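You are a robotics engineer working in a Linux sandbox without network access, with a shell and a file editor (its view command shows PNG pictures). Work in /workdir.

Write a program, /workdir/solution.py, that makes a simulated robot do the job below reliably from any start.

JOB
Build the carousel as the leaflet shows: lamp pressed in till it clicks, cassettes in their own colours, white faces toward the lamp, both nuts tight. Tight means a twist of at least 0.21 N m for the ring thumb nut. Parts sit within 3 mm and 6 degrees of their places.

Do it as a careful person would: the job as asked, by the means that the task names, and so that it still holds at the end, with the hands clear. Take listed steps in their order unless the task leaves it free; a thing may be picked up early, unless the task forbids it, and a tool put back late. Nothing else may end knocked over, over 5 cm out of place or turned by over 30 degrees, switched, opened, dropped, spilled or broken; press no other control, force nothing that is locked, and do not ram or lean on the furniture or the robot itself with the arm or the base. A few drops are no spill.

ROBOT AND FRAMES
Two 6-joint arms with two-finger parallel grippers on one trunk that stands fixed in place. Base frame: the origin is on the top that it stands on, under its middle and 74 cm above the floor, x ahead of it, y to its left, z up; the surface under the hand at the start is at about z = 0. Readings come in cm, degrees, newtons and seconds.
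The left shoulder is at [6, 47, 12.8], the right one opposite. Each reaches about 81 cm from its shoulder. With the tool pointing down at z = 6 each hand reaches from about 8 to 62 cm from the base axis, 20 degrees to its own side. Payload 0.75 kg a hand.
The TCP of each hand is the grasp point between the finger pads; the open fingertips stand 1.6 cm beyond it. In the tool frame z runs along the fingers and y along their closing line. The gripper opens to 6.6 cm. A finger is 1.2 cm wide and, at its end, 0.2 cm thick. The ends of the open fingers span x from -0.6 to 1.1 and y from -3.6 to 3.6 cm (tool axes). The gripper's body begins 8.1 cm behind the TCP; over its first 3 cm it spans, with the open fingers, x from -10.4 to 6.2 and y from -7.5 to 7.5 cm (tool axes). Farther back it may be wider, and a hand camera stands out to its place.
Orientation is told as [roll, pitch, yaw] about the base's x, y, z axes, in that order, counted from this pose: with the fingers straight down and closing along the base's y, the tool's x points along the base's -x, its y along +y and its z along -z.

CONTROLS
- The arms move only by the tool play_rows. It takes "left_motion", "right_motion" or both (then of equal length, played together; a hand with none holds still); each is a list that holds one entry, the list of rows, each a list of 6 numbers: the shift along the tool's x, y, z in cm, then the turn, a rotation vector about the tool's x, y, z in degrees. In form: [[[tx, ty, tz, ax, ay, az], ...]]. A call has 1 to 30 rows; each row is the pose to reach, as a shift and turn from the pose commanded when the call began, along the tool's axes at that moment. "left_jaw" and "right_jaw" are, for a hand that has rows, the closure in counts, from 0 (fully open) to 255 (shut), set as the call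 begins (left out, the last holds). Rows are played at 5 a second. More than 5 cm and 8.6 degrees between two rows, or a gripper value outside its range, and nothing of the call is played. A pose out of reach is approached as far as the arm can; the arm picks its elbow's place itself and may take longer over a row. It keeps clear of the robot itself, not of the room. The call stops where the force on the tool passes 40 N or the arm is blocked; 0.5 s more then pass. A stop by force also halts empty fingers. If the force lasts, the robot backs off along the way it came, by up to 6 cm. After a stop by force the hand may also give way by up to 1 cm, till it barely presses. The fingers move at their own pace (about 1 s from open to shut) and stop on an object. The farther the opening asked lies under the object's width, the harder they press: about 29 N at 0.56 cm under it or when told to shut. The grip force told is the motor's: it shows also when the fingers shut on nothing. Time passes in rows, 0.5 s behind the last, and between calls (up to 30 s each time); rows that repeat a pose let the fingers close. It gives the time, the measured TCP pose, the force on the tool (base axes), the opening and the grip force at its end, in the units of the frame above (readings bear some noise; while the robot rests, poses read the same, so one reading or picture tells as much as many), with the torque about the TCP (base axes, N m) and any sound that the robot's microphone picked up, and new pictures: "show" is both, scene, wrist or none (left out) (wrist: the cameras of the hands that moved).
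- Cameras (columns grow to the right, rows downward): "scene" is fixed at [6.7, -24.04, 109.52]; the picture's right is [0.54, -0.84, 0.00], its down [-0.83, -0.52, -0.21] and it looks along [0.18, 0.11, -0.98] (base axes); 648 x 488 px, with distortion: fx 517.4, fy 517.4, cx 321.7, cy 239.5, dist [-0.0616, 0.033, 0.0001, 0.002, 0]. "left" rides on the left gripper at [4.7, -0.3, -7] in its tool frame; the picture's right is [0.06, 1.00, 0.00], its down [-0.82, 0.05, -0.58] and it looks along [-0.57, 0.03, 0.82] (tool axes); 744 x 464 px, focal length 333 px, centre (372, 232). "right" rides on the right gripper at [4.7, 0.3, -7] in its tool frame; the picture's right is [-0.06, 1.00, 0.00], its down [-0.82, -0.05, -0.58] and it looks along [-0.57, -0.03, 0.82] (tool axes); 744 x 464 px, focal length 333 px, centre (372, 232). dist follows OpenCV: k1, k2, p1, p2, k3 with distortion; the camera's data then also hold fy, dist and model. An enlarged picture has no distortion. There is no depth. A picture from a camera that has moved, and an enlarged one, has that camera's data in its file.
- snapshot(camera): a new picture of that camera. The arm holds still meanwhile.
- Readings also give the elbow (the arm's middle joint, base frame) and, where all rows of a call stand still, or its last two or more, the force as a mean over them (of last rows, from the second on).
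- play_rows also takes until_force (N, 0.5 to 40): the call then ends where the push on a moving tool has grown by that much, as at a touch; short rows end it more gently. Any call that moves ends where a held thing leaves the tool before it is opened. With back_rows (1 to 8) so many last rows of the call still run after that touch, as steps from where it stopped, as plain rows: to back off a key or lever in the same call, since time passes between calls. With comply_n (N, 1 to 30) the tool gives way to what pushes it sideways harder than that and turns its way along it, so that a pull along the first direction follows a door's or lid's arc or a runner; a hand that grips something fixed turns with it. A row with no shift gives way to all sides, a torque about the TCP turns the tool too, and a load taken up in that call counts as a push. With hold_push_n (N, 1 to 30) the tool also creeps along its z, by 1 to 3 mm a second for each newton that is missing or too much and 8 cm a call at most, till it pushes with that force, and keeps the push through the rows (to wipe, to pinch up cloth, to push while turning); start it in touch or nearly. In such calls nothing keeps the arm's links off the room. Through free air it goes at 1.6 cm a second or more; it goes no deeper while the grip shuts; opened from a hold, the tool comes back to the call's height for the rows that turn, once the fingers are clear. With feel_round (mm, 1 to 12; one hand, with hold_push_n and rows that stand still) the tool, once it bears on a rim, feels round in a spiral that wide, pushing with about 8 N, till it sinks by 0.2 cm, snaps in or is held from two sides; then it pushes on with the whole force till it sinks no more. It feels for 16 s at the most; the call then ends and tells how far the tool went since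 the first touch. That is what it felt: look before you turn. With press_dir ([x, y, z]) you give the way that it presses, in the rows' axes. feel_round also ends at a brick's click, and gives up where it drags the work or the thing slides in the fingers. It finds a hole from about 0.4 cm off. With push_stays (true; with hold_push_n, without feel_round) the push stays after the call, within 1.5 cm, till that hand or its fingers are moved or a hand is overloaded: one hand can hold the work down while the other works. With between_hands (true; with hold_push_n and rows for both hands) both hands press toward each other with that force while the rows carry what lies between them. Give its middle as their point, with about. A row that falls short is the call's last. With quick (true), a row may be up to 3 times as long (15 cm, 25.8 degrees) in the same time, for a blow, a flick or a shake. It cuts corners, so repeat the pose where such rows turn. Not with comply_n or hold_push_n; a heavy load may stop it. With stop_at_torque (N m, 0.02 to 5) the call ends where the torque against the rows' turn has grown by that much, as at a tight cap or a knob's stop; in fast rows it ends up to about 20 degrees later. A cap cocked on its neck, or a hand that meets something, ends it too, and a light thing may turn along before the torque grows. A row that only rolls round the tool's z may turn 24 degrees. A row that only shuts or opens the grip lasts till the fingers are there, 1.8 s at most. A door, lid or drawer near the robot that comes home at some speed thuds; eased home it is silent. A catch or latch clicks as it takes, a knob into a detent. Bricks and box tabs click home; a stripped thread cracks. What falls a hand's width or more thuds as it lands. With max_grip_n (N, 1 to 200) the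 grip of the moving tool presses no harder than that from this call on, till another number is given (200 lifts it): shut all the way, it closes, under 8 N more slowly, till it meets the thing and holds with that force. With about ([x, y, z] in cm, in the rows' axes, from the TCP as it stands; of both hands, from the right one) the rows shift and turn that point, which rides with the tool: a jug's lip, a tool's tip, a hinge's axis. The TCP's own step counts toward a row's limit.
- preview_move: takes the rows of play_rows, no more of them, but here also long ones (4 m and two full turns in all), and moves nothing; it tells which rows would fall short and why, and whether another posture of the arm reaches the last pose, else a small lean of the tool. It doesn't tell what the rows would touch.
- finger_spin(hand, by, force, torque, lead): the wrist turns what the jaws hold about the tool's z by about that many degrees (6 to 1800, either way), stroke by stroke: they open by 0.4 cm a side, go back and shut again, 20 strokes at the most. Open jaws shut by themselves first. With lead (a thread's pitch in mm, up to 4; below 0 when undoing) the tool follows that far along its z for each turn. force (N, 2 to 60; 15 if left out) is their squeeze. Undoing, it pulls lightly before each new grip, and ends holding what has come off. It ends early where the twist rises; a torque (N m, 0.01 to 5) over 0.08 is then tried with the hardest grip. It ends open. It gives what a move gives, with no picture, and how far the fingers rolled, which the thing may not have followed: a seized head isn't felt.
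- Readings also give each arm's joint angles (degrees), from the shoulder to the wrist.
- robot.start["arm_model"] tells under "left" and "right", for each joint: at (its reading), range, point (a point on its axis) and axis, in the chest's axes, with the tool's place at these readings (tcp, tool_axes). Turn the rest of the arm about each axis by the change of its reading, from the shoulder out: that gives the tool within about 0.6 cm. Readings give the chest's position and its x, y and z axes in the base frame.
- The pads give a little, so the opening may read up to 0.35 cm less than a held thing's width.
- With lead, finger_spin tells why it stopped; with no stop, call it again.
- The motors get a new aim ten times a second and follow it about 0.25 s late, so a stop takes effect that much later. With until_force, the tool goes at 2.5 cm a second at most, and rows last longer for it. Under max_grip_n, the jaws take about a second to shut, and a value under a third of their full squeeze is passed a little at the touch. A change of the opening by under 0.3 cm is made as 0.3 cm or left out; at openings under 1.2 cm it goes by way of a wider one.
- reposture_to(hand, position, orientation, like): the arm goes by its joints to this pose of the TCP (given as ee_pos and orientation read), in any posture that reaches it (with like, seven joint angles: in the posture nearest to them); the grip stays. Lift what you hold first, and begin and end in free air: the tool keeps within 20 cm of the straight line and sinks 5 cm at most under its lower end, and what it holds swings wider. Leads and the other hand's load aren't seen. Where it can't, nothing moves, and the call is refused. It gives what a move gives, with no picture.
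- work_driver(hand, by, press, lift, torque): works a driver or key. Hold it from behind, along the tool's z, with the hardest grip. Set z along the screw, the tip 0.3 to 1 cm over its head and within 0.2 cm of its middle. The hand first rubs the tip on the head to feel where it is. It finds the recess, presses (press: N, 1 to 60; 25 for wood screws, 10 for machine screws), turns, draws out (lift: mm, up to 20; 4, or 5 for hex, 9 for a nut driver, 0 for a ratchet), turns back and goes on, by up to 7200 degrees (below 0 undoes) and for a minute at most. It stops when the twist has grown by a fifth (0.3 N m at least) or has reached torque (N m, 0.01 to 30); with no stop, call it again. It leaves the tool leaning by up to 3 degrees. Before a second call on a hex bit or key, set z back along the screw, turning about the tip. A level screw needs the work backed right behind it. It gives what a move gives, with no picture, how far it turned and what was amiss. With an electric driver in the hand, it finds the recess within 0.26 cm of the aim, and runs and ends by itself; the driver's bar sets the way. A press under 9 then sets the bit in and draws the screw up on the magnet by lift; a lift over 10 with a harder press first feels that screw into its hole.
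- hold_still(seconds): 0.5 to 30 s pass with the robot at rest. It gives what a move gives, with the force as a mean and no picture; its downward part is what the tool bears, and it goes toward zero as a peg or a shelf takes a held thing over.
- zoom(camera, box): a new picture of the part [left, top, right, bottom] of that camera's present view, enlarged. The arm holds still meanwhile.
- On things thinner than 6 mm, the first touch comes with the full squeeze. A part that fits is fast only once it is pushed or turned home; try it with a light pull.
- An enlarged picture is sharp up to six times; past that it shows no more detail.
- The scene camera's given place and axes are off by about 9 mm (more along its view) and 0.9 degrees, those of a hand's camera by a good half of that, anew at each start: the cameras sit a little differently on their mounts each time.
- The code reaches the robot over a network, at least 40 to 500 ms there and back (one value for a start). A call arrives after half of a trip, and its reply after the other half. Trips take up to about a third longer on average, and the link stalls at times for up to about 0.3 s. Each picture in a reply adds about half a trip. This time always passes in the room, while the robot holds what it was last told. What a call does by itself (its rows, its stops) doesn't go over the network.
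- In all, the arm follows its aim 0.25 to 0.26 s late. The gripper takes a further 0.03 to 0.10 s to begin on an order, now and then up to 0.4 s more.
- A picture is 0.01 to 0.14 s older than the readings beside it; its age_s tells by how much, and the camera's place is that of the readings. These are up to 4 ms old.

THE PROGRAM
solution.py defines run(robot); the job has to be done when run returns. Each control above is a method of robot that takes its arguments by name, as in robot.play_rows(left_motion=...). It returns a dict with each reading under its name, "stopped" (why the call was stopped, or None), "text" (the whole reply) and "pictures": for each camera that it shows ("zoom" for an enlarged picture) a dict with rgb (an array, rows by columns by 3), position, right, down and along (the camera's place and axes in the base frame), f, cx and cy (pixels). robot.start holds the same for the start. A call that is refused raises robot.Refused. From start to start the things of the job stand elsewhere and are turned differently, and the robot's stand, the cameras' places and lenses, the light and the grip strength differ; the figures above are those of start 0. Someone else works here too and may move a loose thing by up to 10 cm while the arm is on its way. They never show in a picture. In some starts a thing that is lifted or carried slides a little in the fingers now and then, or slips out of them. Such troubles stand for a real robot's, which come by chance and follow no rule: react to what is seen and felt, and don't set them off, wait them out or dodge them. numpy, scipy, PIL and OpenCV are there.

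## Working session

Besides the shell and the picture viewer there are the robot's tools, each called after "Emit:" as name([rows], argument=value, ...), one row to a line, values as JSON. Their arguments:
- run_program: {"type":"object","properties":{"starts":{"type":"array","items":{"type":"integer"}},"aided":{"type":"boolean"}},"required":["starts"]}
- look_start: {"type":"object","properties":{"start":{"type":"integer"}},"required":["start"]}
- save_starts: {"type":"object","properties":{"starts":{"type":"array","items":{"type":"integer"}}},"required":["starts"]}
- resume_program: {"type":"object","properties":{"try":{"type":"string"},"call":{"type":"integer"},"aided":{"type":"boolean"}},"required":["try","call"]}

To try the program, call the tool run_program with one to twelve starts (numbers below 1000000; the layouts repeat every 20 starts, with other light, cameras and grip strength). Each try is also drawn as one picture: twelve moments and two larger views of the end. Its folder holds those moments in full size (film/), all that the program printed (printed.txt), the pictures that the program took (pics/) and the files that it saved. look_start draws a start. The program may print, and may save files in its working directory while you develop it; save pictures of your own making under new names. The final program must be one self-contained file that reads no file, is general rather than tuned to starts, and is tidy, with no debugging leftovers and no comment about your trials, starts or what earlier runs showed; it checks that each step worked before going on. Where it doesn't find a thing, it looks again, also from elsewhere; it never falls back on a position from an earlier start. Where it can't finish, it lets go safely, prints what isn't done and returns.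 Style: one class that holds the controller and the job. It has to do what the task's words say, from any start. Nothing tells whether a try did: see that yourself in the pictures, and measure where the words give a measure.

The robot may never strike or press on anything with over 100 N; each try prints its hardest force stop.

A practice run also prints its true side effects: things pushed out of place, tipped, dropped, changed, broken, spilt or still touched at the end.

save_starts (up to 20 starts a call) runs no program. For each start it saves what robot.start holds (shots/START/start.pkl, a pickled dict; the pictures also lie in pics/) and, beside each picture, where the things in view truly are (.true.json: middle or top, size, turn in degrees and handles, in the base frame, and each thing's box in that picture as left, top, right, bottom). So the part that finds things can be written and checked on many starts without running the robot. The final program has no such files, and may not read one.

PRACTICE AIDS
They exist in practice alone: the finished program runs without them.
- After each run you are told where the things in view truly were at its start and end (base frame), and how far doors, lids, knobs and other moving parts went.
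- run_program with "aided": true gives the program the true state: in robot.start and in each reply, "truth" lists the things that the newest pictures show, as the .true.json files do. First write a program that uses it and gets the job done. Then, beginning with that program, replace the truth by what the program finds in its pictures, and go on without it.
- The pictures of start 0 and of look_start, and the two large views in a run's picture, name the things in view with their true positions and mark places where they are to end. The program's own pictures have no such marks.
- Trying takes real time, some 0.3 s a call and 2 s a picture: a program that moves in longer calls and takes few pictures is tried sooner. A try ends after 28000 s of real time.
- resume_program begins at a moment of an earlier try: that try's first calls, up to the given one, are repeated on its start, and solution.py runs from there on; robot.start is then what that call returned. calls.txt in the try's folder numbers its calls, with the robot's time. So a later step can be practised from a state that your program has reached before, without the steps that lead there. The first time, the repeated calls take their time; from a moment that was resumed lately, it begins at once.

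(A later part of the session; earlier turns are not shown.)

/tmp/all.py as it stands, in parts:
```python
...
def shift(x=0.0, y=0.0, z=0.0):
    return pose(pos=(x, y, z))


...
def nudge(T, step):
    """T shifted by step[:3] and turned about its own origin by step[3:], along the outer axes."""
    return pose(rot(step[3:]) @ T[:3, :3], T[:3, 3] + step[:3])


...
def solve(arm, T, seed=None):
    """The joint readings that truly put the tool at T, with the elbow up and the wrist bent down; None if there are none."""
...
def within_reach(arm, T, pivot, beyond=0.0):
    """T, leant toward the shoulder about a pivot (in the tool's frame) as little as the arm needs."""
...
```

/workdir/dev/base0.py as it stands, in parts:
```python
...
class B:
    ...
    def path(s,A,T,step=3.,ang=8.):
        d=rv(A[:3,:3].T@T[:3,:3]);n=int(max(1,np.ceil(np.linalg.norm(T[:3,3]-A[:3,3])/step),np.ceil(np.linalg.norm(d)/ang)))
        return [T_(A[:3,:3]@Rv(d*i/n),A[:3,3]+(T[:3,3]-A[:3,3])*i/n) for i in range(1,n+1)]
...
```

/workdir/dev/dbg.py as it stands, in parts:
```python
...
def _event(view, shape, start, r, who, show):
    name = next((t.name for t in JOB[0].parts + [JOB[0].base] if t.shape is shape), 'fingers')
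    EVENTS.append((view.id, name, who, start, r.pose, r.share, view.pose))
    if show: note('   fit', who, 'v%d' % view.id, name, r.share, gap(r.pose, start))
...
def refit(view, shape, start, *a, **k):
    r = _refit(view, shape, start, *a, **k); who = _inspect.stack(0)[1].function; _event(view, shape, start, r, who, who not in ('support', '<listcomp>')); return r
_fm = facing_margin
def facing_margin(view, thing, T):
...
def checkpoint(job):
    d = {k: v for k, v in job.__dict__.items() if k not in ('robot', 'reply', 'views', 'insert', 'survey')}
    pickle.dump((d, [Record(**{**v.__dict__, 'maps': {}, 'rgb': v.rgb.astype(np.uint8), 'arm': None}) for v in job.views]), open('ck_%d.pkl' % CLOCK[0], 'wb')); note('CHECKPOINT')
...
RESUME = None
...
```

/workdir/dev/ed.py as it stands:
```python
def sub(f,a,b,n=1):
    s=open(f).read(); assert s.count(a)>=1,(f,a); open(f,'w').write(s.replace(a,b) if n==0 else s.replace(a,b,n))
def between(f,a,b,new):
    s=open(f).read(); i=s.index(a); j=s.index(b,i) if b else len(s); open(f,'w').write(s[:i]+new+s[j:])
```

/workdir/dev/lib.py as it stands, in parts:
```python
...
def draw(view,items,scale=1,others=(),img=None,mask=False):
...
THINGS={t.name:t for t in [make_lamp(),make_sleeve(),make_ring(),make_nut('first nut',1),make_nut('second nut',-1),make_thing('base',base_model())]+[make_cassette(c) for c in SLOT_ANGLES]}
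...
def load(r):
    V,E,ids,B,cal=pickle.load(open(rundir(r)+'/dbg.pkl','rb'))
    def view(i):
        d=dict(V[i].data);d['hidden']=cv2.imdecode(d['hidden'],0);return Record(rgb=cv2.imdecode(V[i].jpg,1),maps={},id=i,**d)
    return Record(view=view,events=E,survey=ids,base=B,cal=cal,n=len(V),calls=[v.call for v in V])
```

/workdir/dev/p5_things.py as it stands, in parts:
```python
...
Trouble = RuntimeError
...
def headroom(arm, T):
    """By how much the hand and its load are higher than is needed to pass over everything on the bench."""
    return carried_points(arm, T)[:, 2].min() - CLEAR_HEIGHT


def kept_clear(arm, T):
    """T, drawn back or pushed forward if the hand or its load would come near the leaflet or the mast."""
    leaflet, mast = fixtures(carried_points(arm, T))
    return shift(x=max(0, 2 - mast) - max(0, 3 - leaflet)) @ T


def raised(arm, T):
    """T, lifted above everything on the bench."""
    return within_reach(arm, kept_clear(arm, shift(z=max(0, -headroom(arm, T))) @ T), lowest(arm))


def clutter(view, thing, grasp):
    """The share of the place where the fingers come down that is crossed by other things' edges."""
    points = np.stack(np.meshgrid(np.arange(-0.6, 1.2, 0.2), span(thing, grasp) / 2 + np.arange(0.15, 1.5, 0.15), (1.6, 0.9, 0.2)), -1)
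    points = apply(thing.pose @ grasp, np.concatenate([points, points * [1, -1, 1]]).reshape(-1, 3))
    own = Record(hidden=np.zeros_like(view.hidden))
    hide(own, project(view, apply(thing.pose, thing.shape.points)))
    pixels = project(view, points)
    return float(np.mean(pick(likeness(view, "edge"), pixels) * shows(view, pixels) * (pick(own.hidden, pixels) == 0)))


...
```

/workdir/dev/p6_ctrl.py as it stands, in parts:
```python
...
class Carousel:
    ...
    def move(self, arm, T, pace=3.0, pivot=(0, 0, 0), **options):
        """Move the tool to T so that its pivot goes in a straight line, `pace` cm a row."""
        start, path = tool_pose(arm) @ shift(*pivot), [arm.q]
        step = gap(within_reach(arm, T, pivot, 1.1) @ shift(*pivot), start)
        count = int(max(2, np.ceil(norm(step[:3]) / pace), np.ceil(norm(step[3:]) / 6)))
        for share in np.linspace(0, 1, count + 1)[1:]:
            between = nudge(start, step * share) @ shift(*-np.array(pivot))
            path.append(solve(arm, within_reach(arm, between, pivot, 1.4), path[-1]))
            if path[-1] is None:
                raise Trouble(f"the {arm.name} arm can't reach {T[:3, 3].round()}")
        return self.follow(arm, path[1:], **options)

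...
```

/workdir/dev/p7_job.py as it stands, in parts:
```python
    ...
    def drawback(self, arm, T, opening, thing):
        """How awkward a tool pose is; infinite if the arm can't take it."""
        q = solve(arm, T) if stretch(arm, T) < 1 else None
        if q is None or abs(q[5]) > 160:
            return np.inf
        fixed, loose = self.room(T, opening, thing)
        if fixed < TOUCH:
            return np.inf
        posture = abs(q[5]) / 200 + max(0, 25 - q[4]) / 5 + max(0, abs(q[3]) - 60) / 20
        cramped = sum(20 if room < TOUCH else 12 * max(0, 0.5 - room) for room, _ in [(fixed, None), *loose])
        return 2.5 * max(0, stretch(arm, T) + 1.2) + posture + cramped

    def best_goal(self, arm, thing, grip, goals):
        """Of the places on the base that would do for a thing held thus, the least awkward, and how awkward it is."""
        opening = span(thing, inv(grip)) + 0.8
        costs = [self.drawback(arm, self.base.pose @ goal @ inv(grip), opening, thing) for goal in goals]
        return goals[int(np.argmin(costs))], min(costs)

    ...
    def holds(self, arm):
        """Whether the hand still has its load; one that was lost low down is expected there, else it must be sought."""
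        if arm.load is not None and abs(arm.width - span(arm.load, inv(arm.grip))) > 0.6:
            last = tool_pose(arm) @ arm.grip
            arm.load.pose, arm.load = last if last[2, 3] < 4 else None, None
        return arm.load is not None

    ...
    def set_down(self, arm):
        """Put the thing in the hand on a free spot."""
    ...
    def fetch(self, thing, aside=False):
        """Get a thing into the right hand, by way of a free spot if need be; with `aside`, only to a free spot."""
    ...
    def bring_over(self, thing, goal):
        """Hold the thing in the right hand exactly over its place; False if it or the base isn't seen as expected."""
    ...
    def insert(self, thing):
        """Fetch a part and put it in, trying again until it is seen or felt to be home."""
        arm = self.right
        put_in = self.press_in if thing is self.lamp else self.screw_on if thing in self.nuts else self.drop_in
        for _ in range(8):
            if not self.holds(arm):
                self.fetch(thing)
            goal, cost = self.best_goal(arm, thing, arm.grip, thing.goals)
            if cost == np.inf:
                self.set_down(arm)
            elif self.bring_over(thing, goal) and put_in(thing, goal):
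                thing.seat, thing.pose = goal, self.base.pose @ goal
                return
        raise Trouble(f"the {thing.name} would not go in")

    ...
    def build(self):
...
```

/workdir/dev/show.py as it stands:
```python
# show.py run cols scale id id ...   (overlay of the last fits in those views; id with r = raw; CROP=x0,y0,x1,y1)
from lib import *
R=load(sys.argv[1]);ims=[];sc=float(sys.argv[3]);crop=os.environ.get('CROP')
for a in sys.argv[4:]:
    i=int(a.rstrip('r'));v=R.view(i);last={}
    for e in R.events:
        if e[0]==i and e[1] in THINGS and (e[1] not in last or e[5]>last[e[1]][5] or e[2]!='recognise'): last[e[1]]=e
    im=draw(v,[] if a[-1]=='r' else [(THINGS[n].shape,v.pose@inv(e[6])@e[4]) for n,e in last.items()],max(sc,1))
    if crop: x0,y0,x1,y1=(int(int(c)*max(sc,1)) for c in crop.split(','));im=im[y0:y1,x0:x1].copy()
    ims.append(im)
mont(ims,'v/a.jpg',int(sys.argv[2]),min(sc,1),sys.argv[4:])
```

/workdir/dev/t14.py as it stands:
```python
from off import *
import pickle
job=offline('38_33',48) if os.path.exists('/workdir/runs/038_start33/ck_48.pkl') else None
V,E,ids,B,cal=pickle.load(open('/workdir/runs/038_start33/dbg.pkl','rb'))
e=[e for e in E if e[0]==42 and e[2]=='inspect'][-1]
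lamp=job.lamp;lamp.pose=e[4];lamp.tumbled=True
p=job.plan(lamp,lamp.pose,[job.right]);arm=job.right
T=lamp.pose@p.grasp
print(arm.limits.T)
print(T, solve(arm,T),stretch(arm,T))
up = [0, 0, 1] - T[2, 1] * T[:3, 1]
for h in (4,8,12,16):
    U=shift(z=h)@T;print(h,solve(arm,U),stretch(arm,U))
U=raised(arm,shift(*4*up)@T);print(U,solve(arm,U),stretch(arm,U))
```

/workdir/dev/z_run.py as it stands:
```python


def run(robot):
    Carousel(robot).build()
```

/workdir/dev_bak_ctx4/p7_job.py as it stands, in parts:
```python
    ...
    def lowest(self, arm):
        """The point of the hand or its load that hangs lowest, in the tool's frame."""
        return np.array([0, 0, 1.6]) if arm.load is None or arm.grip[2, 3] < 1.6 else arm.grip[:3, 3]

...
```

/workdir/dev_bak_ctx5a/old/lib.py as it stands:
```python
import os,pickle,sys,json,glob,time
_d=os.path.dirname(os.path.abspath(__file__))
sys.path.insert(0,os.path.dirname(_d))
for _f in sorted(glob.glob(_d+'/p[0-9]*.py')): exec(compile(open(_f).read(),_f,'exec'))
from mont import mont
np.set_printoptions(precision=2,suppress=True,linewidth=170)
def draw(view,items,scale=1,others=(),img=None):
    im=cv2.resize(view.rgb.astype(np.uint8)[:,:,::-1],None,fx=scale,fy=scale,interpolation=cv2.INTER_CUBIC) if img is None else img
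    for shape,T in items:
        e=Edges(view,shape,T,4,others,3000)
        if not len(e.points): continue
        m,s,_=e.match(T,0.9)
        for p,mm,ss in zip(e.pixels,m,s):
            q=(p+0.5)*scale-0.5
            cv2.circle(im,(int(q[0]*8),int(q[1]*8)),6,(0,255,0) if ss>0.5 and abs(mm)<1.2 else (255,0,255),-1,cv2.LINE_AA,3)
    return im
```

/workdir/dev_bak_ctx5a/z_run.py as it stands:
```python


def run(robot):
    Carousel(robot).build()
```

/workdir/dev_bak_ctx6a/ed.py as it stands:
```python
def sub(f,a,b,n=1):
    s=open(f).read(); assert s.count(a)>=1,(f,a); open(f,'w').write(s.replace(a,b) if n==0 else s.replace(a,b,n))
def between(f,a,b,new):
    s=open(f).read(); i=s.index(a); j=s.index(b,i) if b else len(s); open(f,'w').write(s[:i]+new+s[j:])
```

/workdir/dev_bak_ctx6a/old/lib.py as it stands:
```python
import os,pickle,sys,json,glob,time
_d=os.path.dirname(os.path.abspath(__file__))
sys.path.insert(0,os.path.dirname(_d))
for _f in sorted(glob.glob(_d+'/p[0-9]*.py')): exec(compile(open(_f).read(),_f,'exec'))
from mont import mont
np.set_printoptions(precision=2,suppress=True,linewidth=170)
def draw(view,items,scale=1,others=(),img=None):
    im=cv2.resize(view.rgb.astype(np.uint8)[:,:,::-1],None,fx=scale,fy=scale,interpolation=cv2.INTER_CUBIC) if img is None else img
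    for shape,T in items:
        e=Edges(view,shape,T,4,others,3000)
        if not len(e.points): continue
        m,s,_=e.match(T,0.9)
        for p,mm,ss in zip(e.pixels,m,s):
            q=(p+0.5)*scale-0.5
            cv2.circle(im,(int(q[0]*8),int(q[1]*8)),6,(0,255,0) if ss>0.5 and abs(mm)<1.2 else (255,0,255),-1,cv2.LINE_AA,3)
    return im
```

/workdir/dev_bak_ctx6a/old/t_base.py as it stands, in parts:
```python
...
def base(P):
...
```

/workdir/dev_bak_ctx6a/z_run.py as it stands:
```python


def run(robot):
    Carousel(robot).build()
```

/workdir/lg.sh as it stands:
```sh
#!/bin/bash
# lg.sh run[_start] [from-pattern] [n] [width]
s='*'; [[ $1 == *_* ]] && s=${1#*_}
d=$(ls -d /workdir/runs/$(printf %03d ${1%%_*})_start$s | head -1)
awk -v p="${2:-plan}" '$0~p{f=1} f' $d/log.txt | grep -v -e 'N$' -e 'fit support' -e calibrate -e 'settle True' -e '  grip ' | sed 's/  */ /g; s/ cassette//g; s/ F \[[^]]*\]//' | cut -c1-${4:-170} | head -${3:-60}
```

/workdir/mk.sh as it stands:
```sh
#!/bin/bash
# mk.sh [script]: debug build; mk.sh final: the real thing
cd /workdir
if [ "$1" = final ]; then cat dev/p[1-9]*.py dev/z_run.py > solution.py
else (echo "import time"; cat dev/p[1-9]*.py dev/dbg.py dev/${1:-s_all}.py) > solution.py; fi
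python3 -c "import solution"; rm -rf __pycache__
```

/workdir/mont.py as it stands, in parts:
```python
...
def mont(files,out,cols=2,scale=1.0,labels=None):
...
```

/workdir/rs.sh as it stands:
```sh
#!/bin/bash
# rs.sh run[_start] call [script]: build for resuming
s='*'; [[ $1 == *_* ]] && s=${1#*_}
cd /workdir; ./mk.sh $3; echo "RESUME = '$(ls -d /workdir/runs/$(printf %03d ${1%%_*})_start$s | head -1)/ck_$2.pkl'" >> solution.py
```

```bash
cd /workdir && python3 - <<'E'
import sys;sys.path.insert(0,'dev')
from ed import *
between('dev/p5_things.py','def raised(arm, T):','def clutter(','''def raised(arm, T):
    """T, lifted above everything on the bench, and turned toward straight down as far as the wrist needs."""
    for share in np.linspace(0, 1, 9):
        turned = nudge(T, np.r_[0, 0, 0, share * np.degrees(np.cross(T[:3, 2], [0, 0, -1]))])
        high = within_reach(arm, kept_clear(arm, shift(z=max(0, -headroom(arm, turned))) @ turned), lowest(arm))
        if solve(arm, high) is not None:
            break
    return high


''')
sub('dev/p6_ctrl.py','''            path.append(solve(arm, within_reach(arm, between, pivot, 1.4), path[-1]))
            if path[-1] is None:
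                raise Trouble(f"the {arm.name} arm can't reach {T[:3, 3].round()}")
''','''            q = solve(arm, within_reach(arm, between, pivot, 1.4), path[-1])
            if q is not None:
                path.append(q)
        if q is None:
            raise Trouble(f"the {arm.name} arm can't reach {T[:3, 3].round()}")
''')
sub('dev/p7_job.py','max(0, 25 - q[4]) / 5 + max','max(0, 25 - q[4], q[4] - 105) / 5 + max')
between('dev/p7_job.py','''        for _ in range(8):
            if not self.holds(arm):
                self.fetch(thing)''','''        raise Trouble(f"the {thing.name} would not go in")''','''        for attempt in range(10):
            if not self.holds(arm):
                self.fetch(thing)
            goal, cost = self.best_goal(arm, thing, arm.grip, thing.goals)
            if cost < np.inf and self.bring_over(thing, goal) and put_in(thing, goal):
                thing.seat, thing.pose = goal, self.base.pose @ goal
                return
            if self.holds(arm) and (cost == np.inf or attempt % 3 == 2):
                self.set_down(arm)
''')
sub('dev/p7_job.py','"""Fetch a part and put it in, trying again until it is seen or felt to be home."""','"""Fetch a part and put it in, trying again, at times with a new grip, until it is seen or felt to be home."""')
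E
cd dev; python3 t14.py | tail -4; cd ..; cat > dev/s_two.py <<'E'
def script(job):
    insert = job.insert
    job.insert = lambda part: part.seat is None and part in job.parts[:2] and (checkpoint(job), insert(part))
    if RESUME: job.survey = lambda: None
    job.build()
E
./rs.sh 38_33 48 s_two
```

```text
[[ -0.61  -0.65  -0.46  35.7 ]
 [ -0.52   0.76  -0.39 -21.67]
 [  0.6   -0.    -0.8   17.46]
 [  0.     0.     0.     1.  ]] [ 40.24  32.32  60.93   1.58 122.54   4.04] -3.4167750387069518
```

Emit:
resume_program(try="runs/038_start33", call=152)

```text
start 33: the program ran to its end; ended at 650 s after 215 calls; force stops 0; side effects: none; picture: runs/039_start33/film.png
truly, at the start (base frame, cm): carousel base middle [30.2, -26.1, 7.2], turned -95.0 degrees; red strip cassette middle [34.9, 6.7, 5.5], turned -146.0 degrees; orange strip cassette middle [44.8, -56.0, 5.5], turned -90.0 degrees; yellow strip cassette middle [25.4, -8.8, 5.5], turned 16.0 degrees; green strip cassette middle [26.3, -43.6, 5.5], turned -138.0 degrees; teal strip cassette middle [44.8, -62.0, 5.5], turned -90.0 degrees; blue strip cassette middle [38.8, 11.2, 5.5], turned -4.0 degrees; purple strip cassette middle [44.8, -50.0, 5.5], turned -90.0 degrees; brown strip cassette middle [24.3, 11.4, 5.5], turned 173.0 degrees; filter sleeve middle [37.7, -2.2, 6.1], turned -159.0 degrees; carousel top ring middle [29.3, -61.0, 2.2], turned 89.0 degrees; arc lamp middle [43.5, -5.0, 5.7], turned -90.0 degrees; ring thumb nut middle [45.8, 11.3, 1.4], turned -82.0 degrees; ring thumb nut middle [23.6, -1.5, 1.4], turned -25.0 degrees; light carousel leaflet middle [62.1, -25.1, 13.3], turned -91.0 degrees; lamp tray middle [35.0, 1.0, 1.1], turned -90.0 degrees
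truly, at the end (base frame, cm): carousel base middle [30.2, -26.1, 7.2], turned -95.0 degrees; red strip cassette middle [34.9, 6.7, 5.5], turned -146.0 degrees; orange strip cassette middle [44.8, -56.0, 5.5], turned -90.0 degrees; yellow strip cassette middle [25.4, -8.8, 5.5], turned 16.0 degrees; green strip cassette middle [26.3, -43.6, 5.5], turned -138.0 degrees; teal strip cassette middle [44.8, -62.0, 5.5], turned -90.0 degrees; blue strip cassette middle [38.8, 11.2, 5.5], turned -4.0 degrees; purple strip cassette middle [44.8, -50.0, 5.5], turned -90.0 degrees; brown strip cassette middle [35.2, -20.4, 7.0], turned -41.0 degrees; filter sleeve middle [37.7, -2.2, 6.1], turned -159.0 degrees; carousel top ring middle [29.3, -61.0, 2.2], turned 89.0 degrees; arc lamp middle [30.2, -26.1, 7.2], turned -20.0 degrees; ring thumb nut middle [45.8, 11.3, 1.4], turned -82.0 degrees; ring thumb nut middle [23.6, -1.5, 1.4], turned -25.0 degrees; ring tray middle [35.0, -53.0, 1.1], turned -90.0 degrees; teal test t-shirt middle [50.0, 30.6, 2.8], its own corners (two of the hem, then the upper outer ends) [[56.3, 28.8, 0.2], [53.4, 37.5, 0.2], [50.4, 40.2, 0.1], [54.4, 22.4, 0.1]], the middle of its top edge [40.0, 32.7, 0.2], 20% lying open
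The carousel is built.
```

```bash
cd /workdir && python3 an.py 39 10; ./mk.sh; df -h . | tail -1
```

```text
== 039_start33  263 650.0 real 268.27 MB 239 13
   50 fit inspect v0 lamp 0.00 [-0.1 0.0 -0.3 -0.6 0.2 -3.2]
   50 fit inspect v0 lamp 0.00 [0.0 0.2 -0.8 0.9 2.7 0.0]
   50 inspect lamp False
   67 locate lamp False [ 28.27 -28.06 4.02] -141.93 84.56 TUMBLED
   81 locate lamp False [ 21.75 -27.4 3.37] 92.64 89.99 TUMBLED
   95 locate lamp False [ 24.09 -10.03 2.14] -84.37 94.42 TUMBLED
   95 search lamp None
   97 fit inspect v20 lamp 0.20 [0.1 0.2 1.6 -5.0 -0.7 -1.9]
   97 inspect lamp False
   114 locate lamp False [ 28.31 -27.95 4.15] -132.58 85.87 TUMBLED
/dev/vda        252G   17G   65G  21% /
```

Emit:
run_program(starts=[33,34,35,36,37,38])

```text
start 33: the program ran to its end; ended at 1084 s after 674 calls; force stops 0; side effects: none; picture: runs/040_start33/film.png
truly, at the start (base frame, cm): carousel base middle [30.2, -26.1, 7.2], turned -95.0 degrees; red strip cassette middle [34.9, 6.7, 5.5], turned -146.0 degrees; orange strip cassette middle [44.8, -56.0, 5.5], turned -90.0 degrees; yellow strip cassette middle [25.4, -8.8, 5.5], turned 16.0 degrees; green strip cassette middle [26.3, -43.6, 5.5], turned -138.0 degrees; teal strip cassette middle [44.8, -62.0, 5.5], turned -90.0 degrees; blue strip cassette middle [38.8, 11.2, 5.5], turned -4.0 degrees; purple strip cassette middle [44.8, -50.0, 5.5], turned -90.0 degrees; brown strip cassette middle [24.3, 11.4, 5.5], turned 173.0 degrees; filter sleeve middle [37.7, -2.2, 6.1], turned -159.0 degrees; carousel top ring middle [29.3, -61.0, 2.2], turned 89.0 degrees; arc lamp middle [43.5, -5.0, 5.7], turned -90.0 degrees; ring thumb nut middle [45.8, 11.3, 1.4],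 turned -82.0 degrees; ring thumb nut middle [23.6, -1.5, 1.4], turned -25.0 degrees; light carousel leaflet middle [62.1, -25.1, 13.3], turned -91.0 degrees; lamp tray middle [35.0, 1.0, 1.1], turned -90.0 degrees
truly, at the end (base frame, cm): carousel base middle [30.1, -26.2, 7.2], turned -96.0 degrees; red strip cassette middle [26.3, -19.7, 7.0], turned 30.0 degrees; orange strip cassette middle [23.2, -23.0, 7.0], turned 66.0 degrees; yellow strip cassette middle [22.7, -27.8, 7.0], turned 102.0 degrees; green strip cassette middle [24.9, -31.9, 7.0], turned 138.0 degrees; teal strip cassette middle [33.9, -32.9, 7.0], turned -150.0 degrees; blue strip cassette middle [37.0, -29.4, 7.0], turned -114.0 degrees; purple strip cassette middle [37.5, -24.6, 7.0], turned -78.0 degrees; brown strip cassette middle [35.2, -20.6, 7.0], turned -42.0 degrees; filter sleeve middle [30.1, -26.3, 7.6], turned -165.0 degrees; carousel top ring middle [30.2, -26.3, 13.4], turned 84.0 degrees; arc lamp middle [30.1, -26.2, 7.2], turned -97.0 degrees; ring thumb nut middle [31.0, -18.7, 13.8], turned -137.0 degrees; ring thumb nut middle [29.3, -33.8, 13.8], turned -4.0 degrees; ring tray middle [35.0, -53.0, 1.1], turned -90.0 degrees; teal test t-shirt middle [50.0, 30.6, 2.8], its own corners (two of the hem, then the upper outer ends) [[56.3, 28.8, 0.2], [53.4, 37.5, 0.2], [50.4, 40.2, 0.1], [54.4, 22.4, 0.1]], the middle of its top edge [40.0, 32.7, 0.2], 20% lying open
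The carousel is built.

start 34: the program ran to its end; ended at 1196 s after 737 calls; force stops 0; side effects: none; picture: runs/040_start34/film.png
truly, at the start (base frame, cm): carousel base middle [39.1, -15.6, 7.2], turned -97.0 degrees; red strip cassette middle [39.0, 1.3, 5.5], turned 109.0 degrees; orange strip cassette middle [44.8, -46.0, 5.5], turned -90.0 degrees; yellow strip cassette middle [28.6, 21.7, 5.5], turned -136.0 degrees; green strip cassette middle [44.8, -34.0, 5.5], turned -90.0 degrees; teal strip cassette middle [44.8, -52.0, 5.5], turned -90.0 degrees; blue strip cassette middle [38.6, 22.0, 5.5], turned 168.0 degrees; purple strip cassette middle [47.7, -39.4, 5.5], turned -62.0 degrees; brown strip cassette middle [37.4, 14.6, 5.5], turned -104.0 degrees; filter sleeve middle [26.1, 6.5, 6.1], turned 70.0 degrees; carousel top ring middle [29.0, -40.7, 2.2], turned 21.0 degrees; arc lamp middle [44.4, 5.4, 5.7], turned -87.0 degrees; ring thumb nut middle [46.5, 21.9, 1.4], turned 83.0 degrees; ring thumb nut middle [37.4, 7.9, 1.4], turned 81.0 degrees; lamp tray middle [35.6, 11.0, 1.1], turned -87.0 degrees; black dosing tube middle [53.2, -58.1, 0.3]
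truly, at the end (base frame, cm): carousel base middle [39.1, -15.6, 7.2], turned -97.0 degrees; red strip cassette middle [35.4, -8.9, 7.0], turned 29.0 degrees; orange strip cassette middle [32.2, -12.4, 7.0], turned 65.0 degrees; yellow strip cassette middle [31.6, -17.1, 7.0], turned 100.0 degrees; green strip cassette middle [33.9, -21.1, 7.0], turned 137.0 degrees; teal strip cassette middle [42.7, -22.3, 7.0], turned -150.0 degrees; blue strip cassette middle [46.0, -18.9, 7.0], turned -115.0 degrees; purple strip cassette middle [46.5, -14.1, 7.0], turned -79.0 degrees; brown strip cassette middle [44.2, -10.0, 7.0], turned -42.0 degrees; filter sleeve middle [39.0, -15.6, 7.6], turned 48.0 degrees; carousel top ring middle [39.0, -15.6, 13.4], turned 83.0 degrees; arc lamp middle [39.1, -15.6, 7.2], turned -95.0 degrees; ring thumb nut middle [40.0, -8.1, 13.8], turned -73.0 degrees; ring thumb nut middle [38.2, -23.1, 13.8], turned -12.0 degrees; ring tray middle [35.0, -43.0, 1.1], turned -90.0 degrees; teal test t-shirt middle [50.0, 40.6, 2.8], its own corners (two of the hem, then the upper outer ends) [[56.3, 38.8, 0.2], [53.4, 47.5, 0.2], [50.4, 50.2, 0.1], [54.4, 32.4, 0.1]], the middle of its top edge [40.0, 42.7, 0.2], 20% lying open
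The carousel is built.

start 35: the program ran to its end; ended at 1040 s after 639 calls; force stops 0; side effects: none; picture: runs/040_start35/film.png
truly, at the start (base frame, cm): carousel base middle [30.1, -21.1, 7.2], turned -91.0 degrees; red strip cassette middle [23.5, -5.0, 5.5], turned -141.0 degrees; orange strip cassette middle [47.9, -57.4, 5.5], turned 103.0 degrees; yellow strip cassette middle [38.1, -4.2, 5.5], turned -63.0 degrees; green strip cassette middle [47.8, -43.0, 5.5], turned 72.0 degrees; teal strip cassette middle [44.8, -57.0, 5.5], turned -90.0 degrees; blue strip cassette middle [30.0, -5.6, 5.5], turned -2.0 degrees; purple strip cassette middle [48.1, -48.9, 5.5], turned 100.0 degrees; brown strip cassette middle [21.8, 5.9, 5.5], turned -98.0 degrees; filter sleeve middle [40.8, 16.3, 6.1], turned 108.0 degrees; carousel top ring middle [30.4, -45.8, 2.4], turned 168.0 degrees; arc lamp middle [43.5, 0.0, 5.7], turned -90.0 degrees; ring thumb nut middle [36.7, 2.0, 1.4], turned 77.0 degrees; ring thumb nut middle [28.9, 10.8, 1.4], turned 19.0 degrees; lamp tray middle [35.0, 6.0, 1.1], turned -90.0 degrees; light carousel leaflet middle [62.1, -15.2, 13.3], turned -87.0 degrees
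truly, at the end (base frame, cm): carousel base middle [30.1, -21.2, 7.2], turned -91.0 degrees; red strip cassette middle [25.7, -14.9, 7.0], turned 35.0 degrees; orange strip cassette middle [22.9, -18.7, 7.0], turned 70.0 degrees; yellow strip cassette middle [22.8, -23.4, 7.0], turned 106.0 degrees; green strip cassette middle [25.5, -27.3, 7.0], turned 143.0 degrees; teal strip cassette middle [34.4, -27.4, 7.0], turned -145.0 degrees; blue strip cassette middle [37.3, -23.7, 7.0], turned -110.0 degrees; purple strip cassette middle [37.3, -19.0, 7.0], turned -73.0 degrees; brown strip cassette middle [34.6, -15.1, 7.0], turned -38.0 degrees; filter sleeve middle [30.0, -21.2, 7.6], turned 48.0 degrees; carousel top ring middle [30.0, -21.2, 13.4], turned 89.0 degrees; arc lamp middle [30.1, -21.2, 7.2], turned -92.0 degrees; ring thumb nut middle [29.9, -28.8, 13.8], turned 39.0 degrees; ring thumb nut middle [30.2, -13.6, 13.8], turned -63.0 degrees; ring tray middle [35.0, -48.0, 1.1], turned -90.0 degrees; teal test t-shirt middle [50.0, 35.6, 2.8], its own corners (two of the hem, then the upper outer ends) [[56.3, 33.8, 0.2], [53.4, 42.5, 0.2], [50.4, 45.2, 0.1], [54.4, 27.4, 0.1]], the middle of its top edge [40.0, 37.7, 0.2], 20% lying open
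The carousel is built.

start 36: the program ran to its end; ended at 1145 s after 662 calls; force stops 0; side effects: none; picture: runs/040_start36/film.png
truly, at the start (base frame, cm): carousel base middle [26.5, -20.3, 7.2], turned 96.0 degrees; red strip cassette middle [28.9, -4.7, 5.5], turned 119.0 degrees; orange strip cassette middle [44.8, -51.0, 5.5], turned -90.0 degrees; yellow strip cassette middle [23.6, -4.2, 5.5], turned -32.0 degrees; green strip cassette middle [44.8, -39.0, 5.5], turned -90.0 degrees; teal strip cassette middle [48.2, -58.6, 5.5], turned -96.0 degrees; blue strip cassette middle [37.2, -1.4, 5.5], turned -154.0 degrees; purple strip cassette middle [44.8, -45.0, 5.5], turned -90.0 degrees; brown strip cassette middle [37.7, 8.9, 5.5], turned 89.0 degrees; filter sleeve middle [45.6, 15.2, 6.1], turned 149.0 degrees; carousel top ring middle [28.7, -56.4, 2.5], turned 32.0 degrees; arc lamp middle [43.5, 0.0, 5.7], turned -90.0 degrees; ring thumb nut middle [28.5, 14.1, 1.4], turned 86.0 degrees; ring thumb nut middle [22.8, 4.5, 1.4], turned -52.0 degrees; lamp tray middle [35.0, 6.0, 1.1], turned -90.0 degrees; light carousel leaflet middle [63.0, -19.3, 13.3], turned -89.0 degrees
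truly, at the end (base frame, cm): carousel base middle [26.5, -20.4, 7.2], turned 95.0 degrees; red strip cassette middle [31.5, -26.2, 7.0], turned -139.0 degrees; orange strip cassette middle [33.8, -22.1, 7.0], turned -103.0 degrees; yellow strip cassette middle [33.5, -17.5, 7.0], turned -67.0 degrees; green strip cassette middle [30.4, -13.9, 7.0], turned -31.0 degrees; teal strip cassette middle [21.6, -14.6, 7.0], turned 41.0 degrees; blue strip cassette middle [19.1, -18.7, 7.0], turned 77.0 degrees; purple strip cassette middle [19.4, -23.4, 7.0], turned 113.0 degrees; brown strip cassette middle [22.5, -26.9, 7.0], turned 149.0 degrees; filter sleeve middle [26.5, -20.3, 7.6], turned 95.0 degrees; carousel top ring middle [26.6, -20.3, 13.4], turned 95.0 degrees; arc lamp middle [26.5, -20.4, 7.2], turned -85.0 degrees; ring thumb nut middle [27.1, -28.0, 13.8], turned 1.0 degrees; ring thumb nut middle [25.8, -12.8, 13.8], turned -72.0 degrees; ring tray middle [34.9, -48.0, 1.1], turned -90.0 degrees; teal test t-shirt middle [50.0, 35.6, 2.8], its own corners (two of the hem, then the upper outer ends) [[56.3, 33.8, 0.2], [53.4, 42.5, 0.2], [50.4, 45.2, 0.1], [54.4, 27.4, 0.1]], the middle of its top edge [40.0, 37.7, 0.2], 20% lying open
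The carousel is built.

start 37: the program ran to its end; ended at 1188 s after 734 calls; force stops 0; side effects: none; picture: runs/040_start37/film.png
truly, at the start (base frame, cm): carousel base middle [22.2, -17.8, 7.2], turned 93.0 degrees; red strip cassette middle [32.5, 2.0, 5.5], turned -90.0 degrees; orange strip cassette middle [46.5, -47.5, 5.5], turned 95.0 degrees; yellow strip cassette middle [37.7, 0.4, 5.5], turned 138.0 degrees; green strip cassette middle [44.8, -34.0, 5.5], turned -90.0 degrees; teal strip cassette middle [44.8, -52.0, 5.5], turned -90.0 degrees; blue strip cassette middle [28.8, 0.4, 5.5], turned -26.0 degrees; purple strip cassette middle [44.8, -40.0, 5.5], turned -90.0 degrees; brown strip cassette middle [38.2, 10.6, 5.5], turned -166.0 degrees; filter sleeve middle [39.2, 18.8, 6.1], turned -32.0 degrees; carousel top ring middle [30.5, -43.0, 2.5], turned -90.0 degrees; arc lamp middle [43.5, 5.0, 5.7], turned -90.0 degrees; ring thumb nut middle [18.0, 23.6, 0.9], turned 65.0 degrees; ring thumb nut middle [22.3, 16.3, 1.4], turned -25.0 degrees; lamp tray middle [35.0, 11.0, 1.1], turned -90.0 degrees; light carousel leaflet middle [62.5, -15.1, 13.3], turned -93.0 degrees
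truly, at the end (base frame, cm): carousel base middle [22.2, -17.8, 7.2], turned 93.0 degrees; red strip cassette middle [27.0, -23.7, 7.0], turned -140.0 degrees; orange strip cassette middle [29.6, -19.7, 7.0], turned -105.0 degrees; yellow strip cassette middle [29.3, -15.2, 7.0], turned -69.0 degrees; green strip cassette middle [26.3, -11.5, 7.0], turned -33.0 degrees; teal strip cassette middle [17.4, -11.9, 7.0], turned 39.0 degrees; blue strip cassette middle [14.8, -15.9, 7.0], turned 75.0 degrees; purple strip cassette middle [15.2, -20.5, 7.0], turned 111.0 degrees; brown strip cassette middle [18.0, -24.2, 7.0], turned 147.0 degrees; filter sleeve middle [22.2, -17.9, 7.6], turned -83.0 degrees; carousel top ring middle [22.3, -17.9, 13.4], turned -87.0 degrees; arc lamp middle [22.2, -17.8, 7.2], turned -87.0 degrees; ring thumb nut middle [22.6, -25.4, 13.8], turned -22.0 degrees; ring thumb nut middle [21.8, -10.3, 13.8], turned 19.0 degrees; ring tray middle [35.0, -43.0, 1.1], turned -90.0 degrees; teal test t-shirt middle [50.0, 40.6, 2.8], its own corners (two of the hem, then the upper outer ends) [[56.3, 38.8, 0.2], [53.4, 47.5, 0.2], [50.4, 50.2, 0.1], [54.4, 32.4, 0.1]], the middle of its top edge [40.0, 42.7, 0.2], 20% lying open
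The carousel is built.

start 38: the program ran to its end; ended at 1062 s after 694 calls; force stops 0; side effects: none; picture: runs/040_start38/film.png
truly, at the start (base frame, cm): carousel base middle [26.3, -27.7, 7.2], turned -1.0 degrees; red strip cassette middle [29.3, 7.6, 5.5], turned 59.0 degrees; orange strip cassette middle [44.8, -56.0, 5.5], turned -90.0 degrees; yellow strip cassette middle [20.3, 2.7, 5.0], turned -91.0 degrees; green strip cassette middle [44.8, -44.0, 5.5], turned -90.0 degrees; teal strip cassette middle [50.3, -43.0, 5.0], turned 87.0 degrees; blue strip cassette middle [30.2, 12.4, 5.5], turned -51.0 degrees; purple strip cassette middle [48.1, -51.6, 5.5], turned 99.0 degrees; brown strip cassette middle [36.4, -7.2, 5.5], turned 52.0 degrees; filter sleeve middle [38.0, 8.1, 6.1], turned -40.0 degrees; carousel top ring middle [30.7, -58.9, 2.3], turned 75.0 degrees; arc lamp middle [43.9, -4.5, 5.7], turned -92.0 degrees; ring thumb nut middle [26.2, 2.8, 1.4], turned -116.0 degrees; ring thumb nut middle [26.9, -5.7, 1.4], turned -58.0 degrees; lamp tray middle [35.6, 1.9, 1.1], turned -92.0 degrees; light carousel leaflet middle [62.0, -26.0, 13.3], turned -90.0 degrees
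truly, at the end (base frame, cm): carousel base middle [26.4, -27.7, 7.2], turned -2.0 degrees; red strip cassette middle [20.1, -32.1, 7.0], turned 125.0 degrees; orange strip cassette middle [23.8, -34.9, 7.0], turned 161.0 degrees; yellow strip cassette middle [28.6, -35.0, 7.0], turned -163.0 degrees; green strip cassette middle [32.4, -32.4, 7.0], turned -128.0 degrees; teal strip cassette middle [32.7, -23.5, 7.0], turned -56.0 degrees; blue strip cassette middle [28.9, -20.5, 7.0], turned -20.0 degrees; purple strip cassette middle [24.3, -20.4, 7.0], turned 17.0 degrees; brown strip cassette middle [20.3, -23.1, 7.0], turned 53.0 degrees; filter sleeve middle [26.4, -27.8, 7.6], turned -106.0 degrees; carousel top ring middle [26.3, -27.7, 13.4], turned 179.0 degrees; arc lamp middle [26.4, -27.7, 7.2], turned -94.0 degrees; ring thumb nut middle [18.8, -27.5, 13.8], turned -103.0 degrees; ring thumb nut middle [34.0, -27.9, 13.8], turned -106.0 degrees; ring tray middle [35.0, -53.0, 1.1], turned -90.0 degrees; teal test t-shirt middle [50.0, 30.6, 2.8], its own corners (two of the hem, then the upper outer ends) [[56.3, 28.8, 0.2], [53.4, 37.5, 0.2], [50.4, 40.2, 0.1], [54.4, 22.4, 0.1]], the middle of its top edge [40.0, 32.7, 0.2], 20% lying open
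The carousel is built.
```

```bash
cd /workdir; python3 an.py 40 10
```

```text
== 040_start33  674 1084.1 real 813.13 MB 329 1
   48 locate second nut False [45.47 11.1 0.88] 61.68 0.16
== 040_start34  737 1195.5 real 892.22 MB 330 14
   47 locate second nut False [46.87 22.08 0.4 ] 6.75 0.12
   63 fit fit_held v22 lamp 0.39 [-0.0 -0.1 0.1 0.2 -0.5 -0.0]
   63 fit fit_held v22 lamp 0.43 [-0.3 -0.6 0.3 -6.8 4.9 -0.2]
   63 fit fit_held v22 lamp 0.37 [-0.3 -1.6 1.3 -4.0 -0.7 0.6]
   63 fit fit_held v22 lamp 0.36 [-0.0 -0.3 0.1 -0.8 -0.9 -0.3]
   63 fit fit_held v22 lamp 0.32 [-0.3 -0.5 0.6 -3.5 2.6 -0.2]
   63 fit fit_held v22 lamp 0.38 [0.1 -0.1 -0.1 -1.7 0.7 0.1]
   63 fit fit_held v22 lamp 0.43 [0.2 0.1 0.7 -0.8 0.4 -0.1]
   63 fit fit_held v22 lamp 0.37 [-0.9 -1.5 -0.3 -7.9 4.6 -0.1]
   63 fit fit_held v22 lamp 0.38 [-0.9 -1.5 0.5 -8.2 4.2 0.1]
== 040_start35  639 1039.5 real 808.26 MB 327 5
   48 locate first nut False [37.11 2.03 0.47] 2.99 0.06
   48 locate second nut False [29.29 10.86 0.77] 21.93 0.12
   92 fit inspect v25 brown 0.50 [0.5 -1.9 0.1 0.3 -0.4 48.2]
   92 fit inspect v25 brown 0.38 [0.6 -0.5 2.0 0.7 -0.3 -0.1]
   94 fit inspect v26 brown 0.77 [-0.4 1.9 0.2 -0.2 0.1 -48.2]
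== 040_start36  662 1145.2 real 828.08 MB 328 0
== 040_start37  734 1187.6 real 859.78 MB 330 7
   49 locate second nut False [18.78 23.62 0.35] -5.57 0.04
   624 fit take v112 second nut 0.05 [-0.1 0.0 -0.1 -0.0 -0.0 1.3]
   624 take right second nut False
   627 fit inspect v113 second nut 0.00 [-0.0 0.1 -0.0 0.0 -0.0 -0.4]
   627 fit inspect v113 second nut 0.00 [-0.1 0.1 -0.2 0.4 0.9 1.8]
   627 inspect second nut False
   644 search second nut None
== 040_start38  694 1062.3 real 857.91 MB 336 14
   26 learn_arms False
   177 fit fit_held v45 blue 0.37 [-0.0 -1.0 -0.1 -5.0 -0.7 2.5]
   261 fit fit_held v60 green 0.41 [0.0 -0.1 -0.1 -0.9 -0.2 -0.6]
   261 fit fit_held v60 green 0.38 [0.4 0.4 -0.3 2.1 -2.3 -0.6]
   354 fit fit_held v78 red 0.44 [0.6 -3.4 0.3 -18.9 -3.1 0.0]
   354 fit fit_held v78 red 0.21 [0.2 -1.4 -0.4 -5.3 -1.0 1.5]
   354 fit fit_held v78 red 0.30 [0.4 -2.4 -1.1 -12.4 -1.7 1.4]
   364 fit inspect v79 red 0.71 [-0.8 1.9 0.3 -0.3 -0.6 0.8]
   577 fit take v114 second nut 0.07 [0.0 0.0 0.1 -0.0 0.0 0.7]
   577 take right second nut False
```

```bash
cd /workdir && python3 - <<'E'
import sys;sys.path.insert(0,'dev')
from ed import *
sub('dev/dbg.py',"who not in ('support', '<listcomp>')); return r\n","""who not in ('support', '<listcomp>', 'fit_held')); return r
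_fh = fit_held
def fit_held(view, thing, grip):
    r = _fh(view, thing, grip); _event(view, thing.shape, view.tool @ grip, r, 'see_load', True); return r
""")
E
./lg.sh 40_34 'take right lamp' 60 150 | grep -v fit_held | head -32; echo; ./lg.sh 40_38 'take .* red' 50 150 | grep -v fit_held | head -14; grep -n -e calibrate -e learn_arms runs/040_start38/log.txt | cut -c1-150 | head -12; rm -f v/a.jpg; python3 dev/show.py 40_34 2 1 22r 23r
```

```text
 60 121.1 take right lamp True
 63 125.0 load True [5.09 0.05 8.03] [ 75.33 -131.37 -20.85] 1.74
 63 125.0 fit see_base v22 base 0.72 [ 0.3 -0.12 0.11 -0.36 0.06 3.03]
 66 130.2 fit see_base v23 base 0.71 [-0.37 0.21 -0.07 0.73 -0.01 -2.85]
 66 130.2 fit bring_over v23 lamp 0.69 [-0. -0. -0. 0. 0.02 -0. ]
 69 134.2 bring_over lamp True
 70 136.4 descend right 0.00
 70 136.4 lower lamp True
 71 136.4 fit see_base v24 base 0.74 [-0. -0.01 0.01 -0.03 -0.02 -0.05]
 71 136.4 fit in_place v24 lamp 0.68 [-0.01 -0.01 0.12 -0.02 -0. -0.01]
 71 136.4 in_place lamp True
 73 140.4 push right None
 75 143.7 push right None
 76 145.9 < play_rows heard: snap
 77 147.0 push right None
 79 149.7 press_in lamp True
 79 149.7 insert lamp None
 79 149.7 CHECKPOINT
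 81 153.9 fit inspect v25 brown 0.62 [-0.11 0.06 0.06 0.13 0.1 0.21]
 81 153.9 facing inspect v25 brown 0.89
 81 153.9 inspect brown left
 81 153.9 plan brown left False 4.29 grasp [0. 0. 9.2] tilt 0.00
 86 160.9 fit take v26 brown 0.61 [ 0.02 0. 0.07 -0.13 -0.17 -0.33]
 90 165.9 settle False [-0.02 0.13 -0.01 0.18 0.12 0.11]
 91 167.8 descend left 0.00
 94 171.8 take left brown True
 94 171.8 resting_place [13.4 -0.2 0. ] 0.00
 98 178.1 load True [-0.14 0.03 8.91] [ 0.62 179.82 -0.54] 1.09
 102 184.3 < play_rows stopped in row 4 (left hand): FORCE; 
 104 187.0 set_down left None
 108 195.9 fit inspect v28 brown 0.76 [-0.04 0.06 -0.13 -0.23 -0.1 -0.19]
 108 195.9 facing inspect v28 brown 0.76

 340 506.0 fit take v77 red 0.59 [ 0.04 0.01 -0.05 -0.03 -0.05 -0.06]
 345 512.2 descend left 0.00
 348 515.7 take left red True
 348 515.7 resting_place [12.2 -0.2 0. ] 0.00
 354 529.5 load True [-1.75 0.94 9.3 ] [174.15 -0.73 15.05] 1.07
 358 536.9 < play_rows stopped in row 7 (left hand): FORCE; 
 360 539.4 set_down left None
 364 548.1 fit inspect v79 red 0.71 [-0.82 1.94 0.28 -0.3 -0.61 0.8 ]
 364 548.1 facing inspect v79 red 0.89
 364 548.1 inspect red right
 364 548.1 plan red right True 0.12 grasp [0. 0. 9.2] tilt 0.00
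 367 550.8 fit take v80 red 0.69 [ 0.11 0.21 0.05 0.96 -0.48 -0.46]
 372 557.6 descend right 0.00
 375 561.2 take right red True
5:  17   19.2 calibrate 0.76 [0. 0. 0. 0. 0. 0.] [ 0.02 -0.03  0.04 -3.8  -2.28 -0.08]
6:  19   23.4 calibrate 2.84 [0. 0. 0. 0. 0. 0.] [ -0.06  -1.05   0.72  -2.01  -1.34 -10.28]
7:  21   26.7 calibrate 4.86 [0. 0. 0. 0. 0. 0.] [ 0.03 -1.68  1.18 -2.31 -1.15 -5.12]
8:  24   33.6 calibrate 11.38 [0. 0. 0. 0. 0. 0.] [ 0.02 -0.2  -0.15 -2.47 -0.38 -1.89]
9:  26   37.0 calibrate 13.37 [0. 0. 0. 0. 0. 0.] [-0.   -0.03 -0.32 -2.51 -0.21 -2.21]
10:  26   37.0 learn_arms False F [-6.8 -4.9 -6.5]
11:  32   49.4 calibrate 0.77 [0. 0. 0. 0. 0. 0.] [ 0.02 -0.15 -0.17 -2.59 -0.28 -0.08]
12:  34   53.4 calibrate 0.83 [0. 0. 0. 0. 0. 0.] [-0.03  0.22 -0.53 -2.2  -0.18 -5.42]
13:  36   56.6 calibrate 1.41 [0. 0. 0. 0. 0. 0.] [ 0.01 -0.19 -0.17 -2.23 -0.13 -3.69]
14:  39   63.5 calibrate 3.12 [0. 0. 0. 0. 0. 0.] [ 0.01  0.29 -0.59 -2.31  0.07 -2.69]
15:  41   66.8 calibrate 3.72 [0. 0. 0. 0. 0. 0.] [-0.    0.29 -0.62 -2.35  0.12 -2.79]
16:  51   86.0 calibrate 3.70 [-1.04 -0.12 -0.21  2.74 -0.01  2.67] [ 0.76  0.29 -0.61 -2.35  0.12 -2.8 ]
```

```bash
cd /workdir && grep 'v78' runs/040_start38/log.txt | cut -c1-120; grep 'v22 lamp' runs/040_start34/log.txt | cut -c1-120; python3 - <<'E'
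import sys;sys.path.insert(0,'dev')
from lib import *
ims=[]
for r,i,n in (('40_38',78,'red cassette'),('40_34',22,'lamp')):
    R=load(r);v=R.view(i);ev=[e for e in R.events if e[0]==i and e[1]==n]
    b=ev[0]
    for e in ev:
        if e[5]>b[5]+0.04:b=e
    ims+=[draw(v,[(THINGS[n].shape,b[4])],2)[:700,400:1150],draw(v,[],2)[:700,400:1150]]
mont(ims,'v/a.jpg',2,1,['a','b','c','d'])
E
```

```text
 354  529.5    fit fit_held v78 red cassette 0.56 [-0.   -0.05 -0.03  0.11  0.03  0.09]
 354  529.5    fit fit_held v78 red cassette 0.53 [ 0.7  -1.38 -0.3  -6.16 -3.21  0.45]
 354  529.5    fit fit_held v78 red cassette 0.55 [-0.01 -1.17 -0.11 -6.87  0.05  0.1 ]
 354  529.5    fit fit_held v78 red cassette 0.52 [  0.7   -2.48  -0.15 -13.15  -3.3    0.11]
 354  529.5    fit fit_held v78 red cassette 0.56 [-0.    1.07 -0.08  7.11  0.04  0.07]
 354  529.5    fit fit_held v78 red cassette 0.56 [ 0.69 -0.21  0.67  0.09 -3.73  0.48]
 354  529.5    fit fit_held v78 red cassette 0.56 [  0.55  -3.45  -0.53 -20.31  -2.98  -0.29]
 354  529.5    fit fit_held v78 red cassette 0.44 [  0.6   -3.37   0.26 -18.95  -3.12   0.  ]
 354  529.5    fit fit_held v78 red cassette 0.62 [ 0.94  0.54 -0.42  5.08 -5.2   0.74]
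 354  529.5    fit fit_held v78 red cassette 0.60 [ 0.94  0.52  0.45  5.13 -5.2   0.54]
 354  529.5    fit fit_held v78 red cassette 0.21 [ 0.17 -1.36 -0.41 -5.31 -0.99  1.51]
 354  529.5    fit fit_held v78 red cassette 0.30 [  0.36  -2.36  -1.06 -12.43  -1.7    1.4 ]
 354  529.5    fit fit_held v78 red cassette 0.60 [ 1.1   1.6  -0.87 12.4  -6.11  1.15]
 354  529.5    fit fit_held v78 red cassette 0.59 [ 1.05 -0.15  0.77 -0.25 -6.32  0.16]
  63  125.0    fit fit_held v22 lamp 0.64 [-0.02  0.06  0.15  0.81 -0.32 -0.04]
  63  125.0    fit fit_held v22 lamp 0.63 [-0.02  0.06  1.04  0.79 -0.31 -0.04]
  63  125.0    fit fit_held v22 lamp 0.64 [ 0.69  1.    0.06  6.36 -4.55 -0.2 ]
  63  125.0    fit fit_held v22 lamp 0.63 [ 0.69  1.    0.96  6.35 -4.54 -0.18]
  63  125.0    fit fit_held v22 lamp 0.39 [-0.03 -0.11  0.15  0.21 -0.48 -0.02]
  63  125.0    fit fit_held v22 lamp 0.43 [-0.34 -0.56  0.33 -6.82  4.88 -0.18]
  63  125.0    fit fit_held v22 lamp 0.45 [ 0.33  0.02 -0.23 -1.9   0.14  0.13]
  63  125.0    fit fit_held v22 lamp 0.37 [-0.32 -1.56  1.34 -3.97 -0.68  0.56]
  63  125.0    fit fit_held v22 lamp 0.36 [-0.04 -0.35  0.14 -0.75 -0.94 -0.31]
  63  125.0    fit fit_held v22 lamp 0.32 [-0.26 -0.49  0.56 -3.5   2.59 -0.24]
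  63  125.0    fit fit_held v22 lamp 0.38 [ 0.06 -0.15 -0.07 -1.67  0.7   0.14]
  63  125.0    fit fit_held v22 lamp 0.43 [ 0.19  0.08  0.72 -0.85  0.38 -0.09]
  63  125.0    fit fit_held v22 lamp 0.37 [-0.94 -1.51 -0.34 -7.93  4.62 -0.13]
  63  125.0    fit fit_held v22 lamp 0.38 [-0.88 -1.52  0.54 -8.23  4.2   0.06]
```

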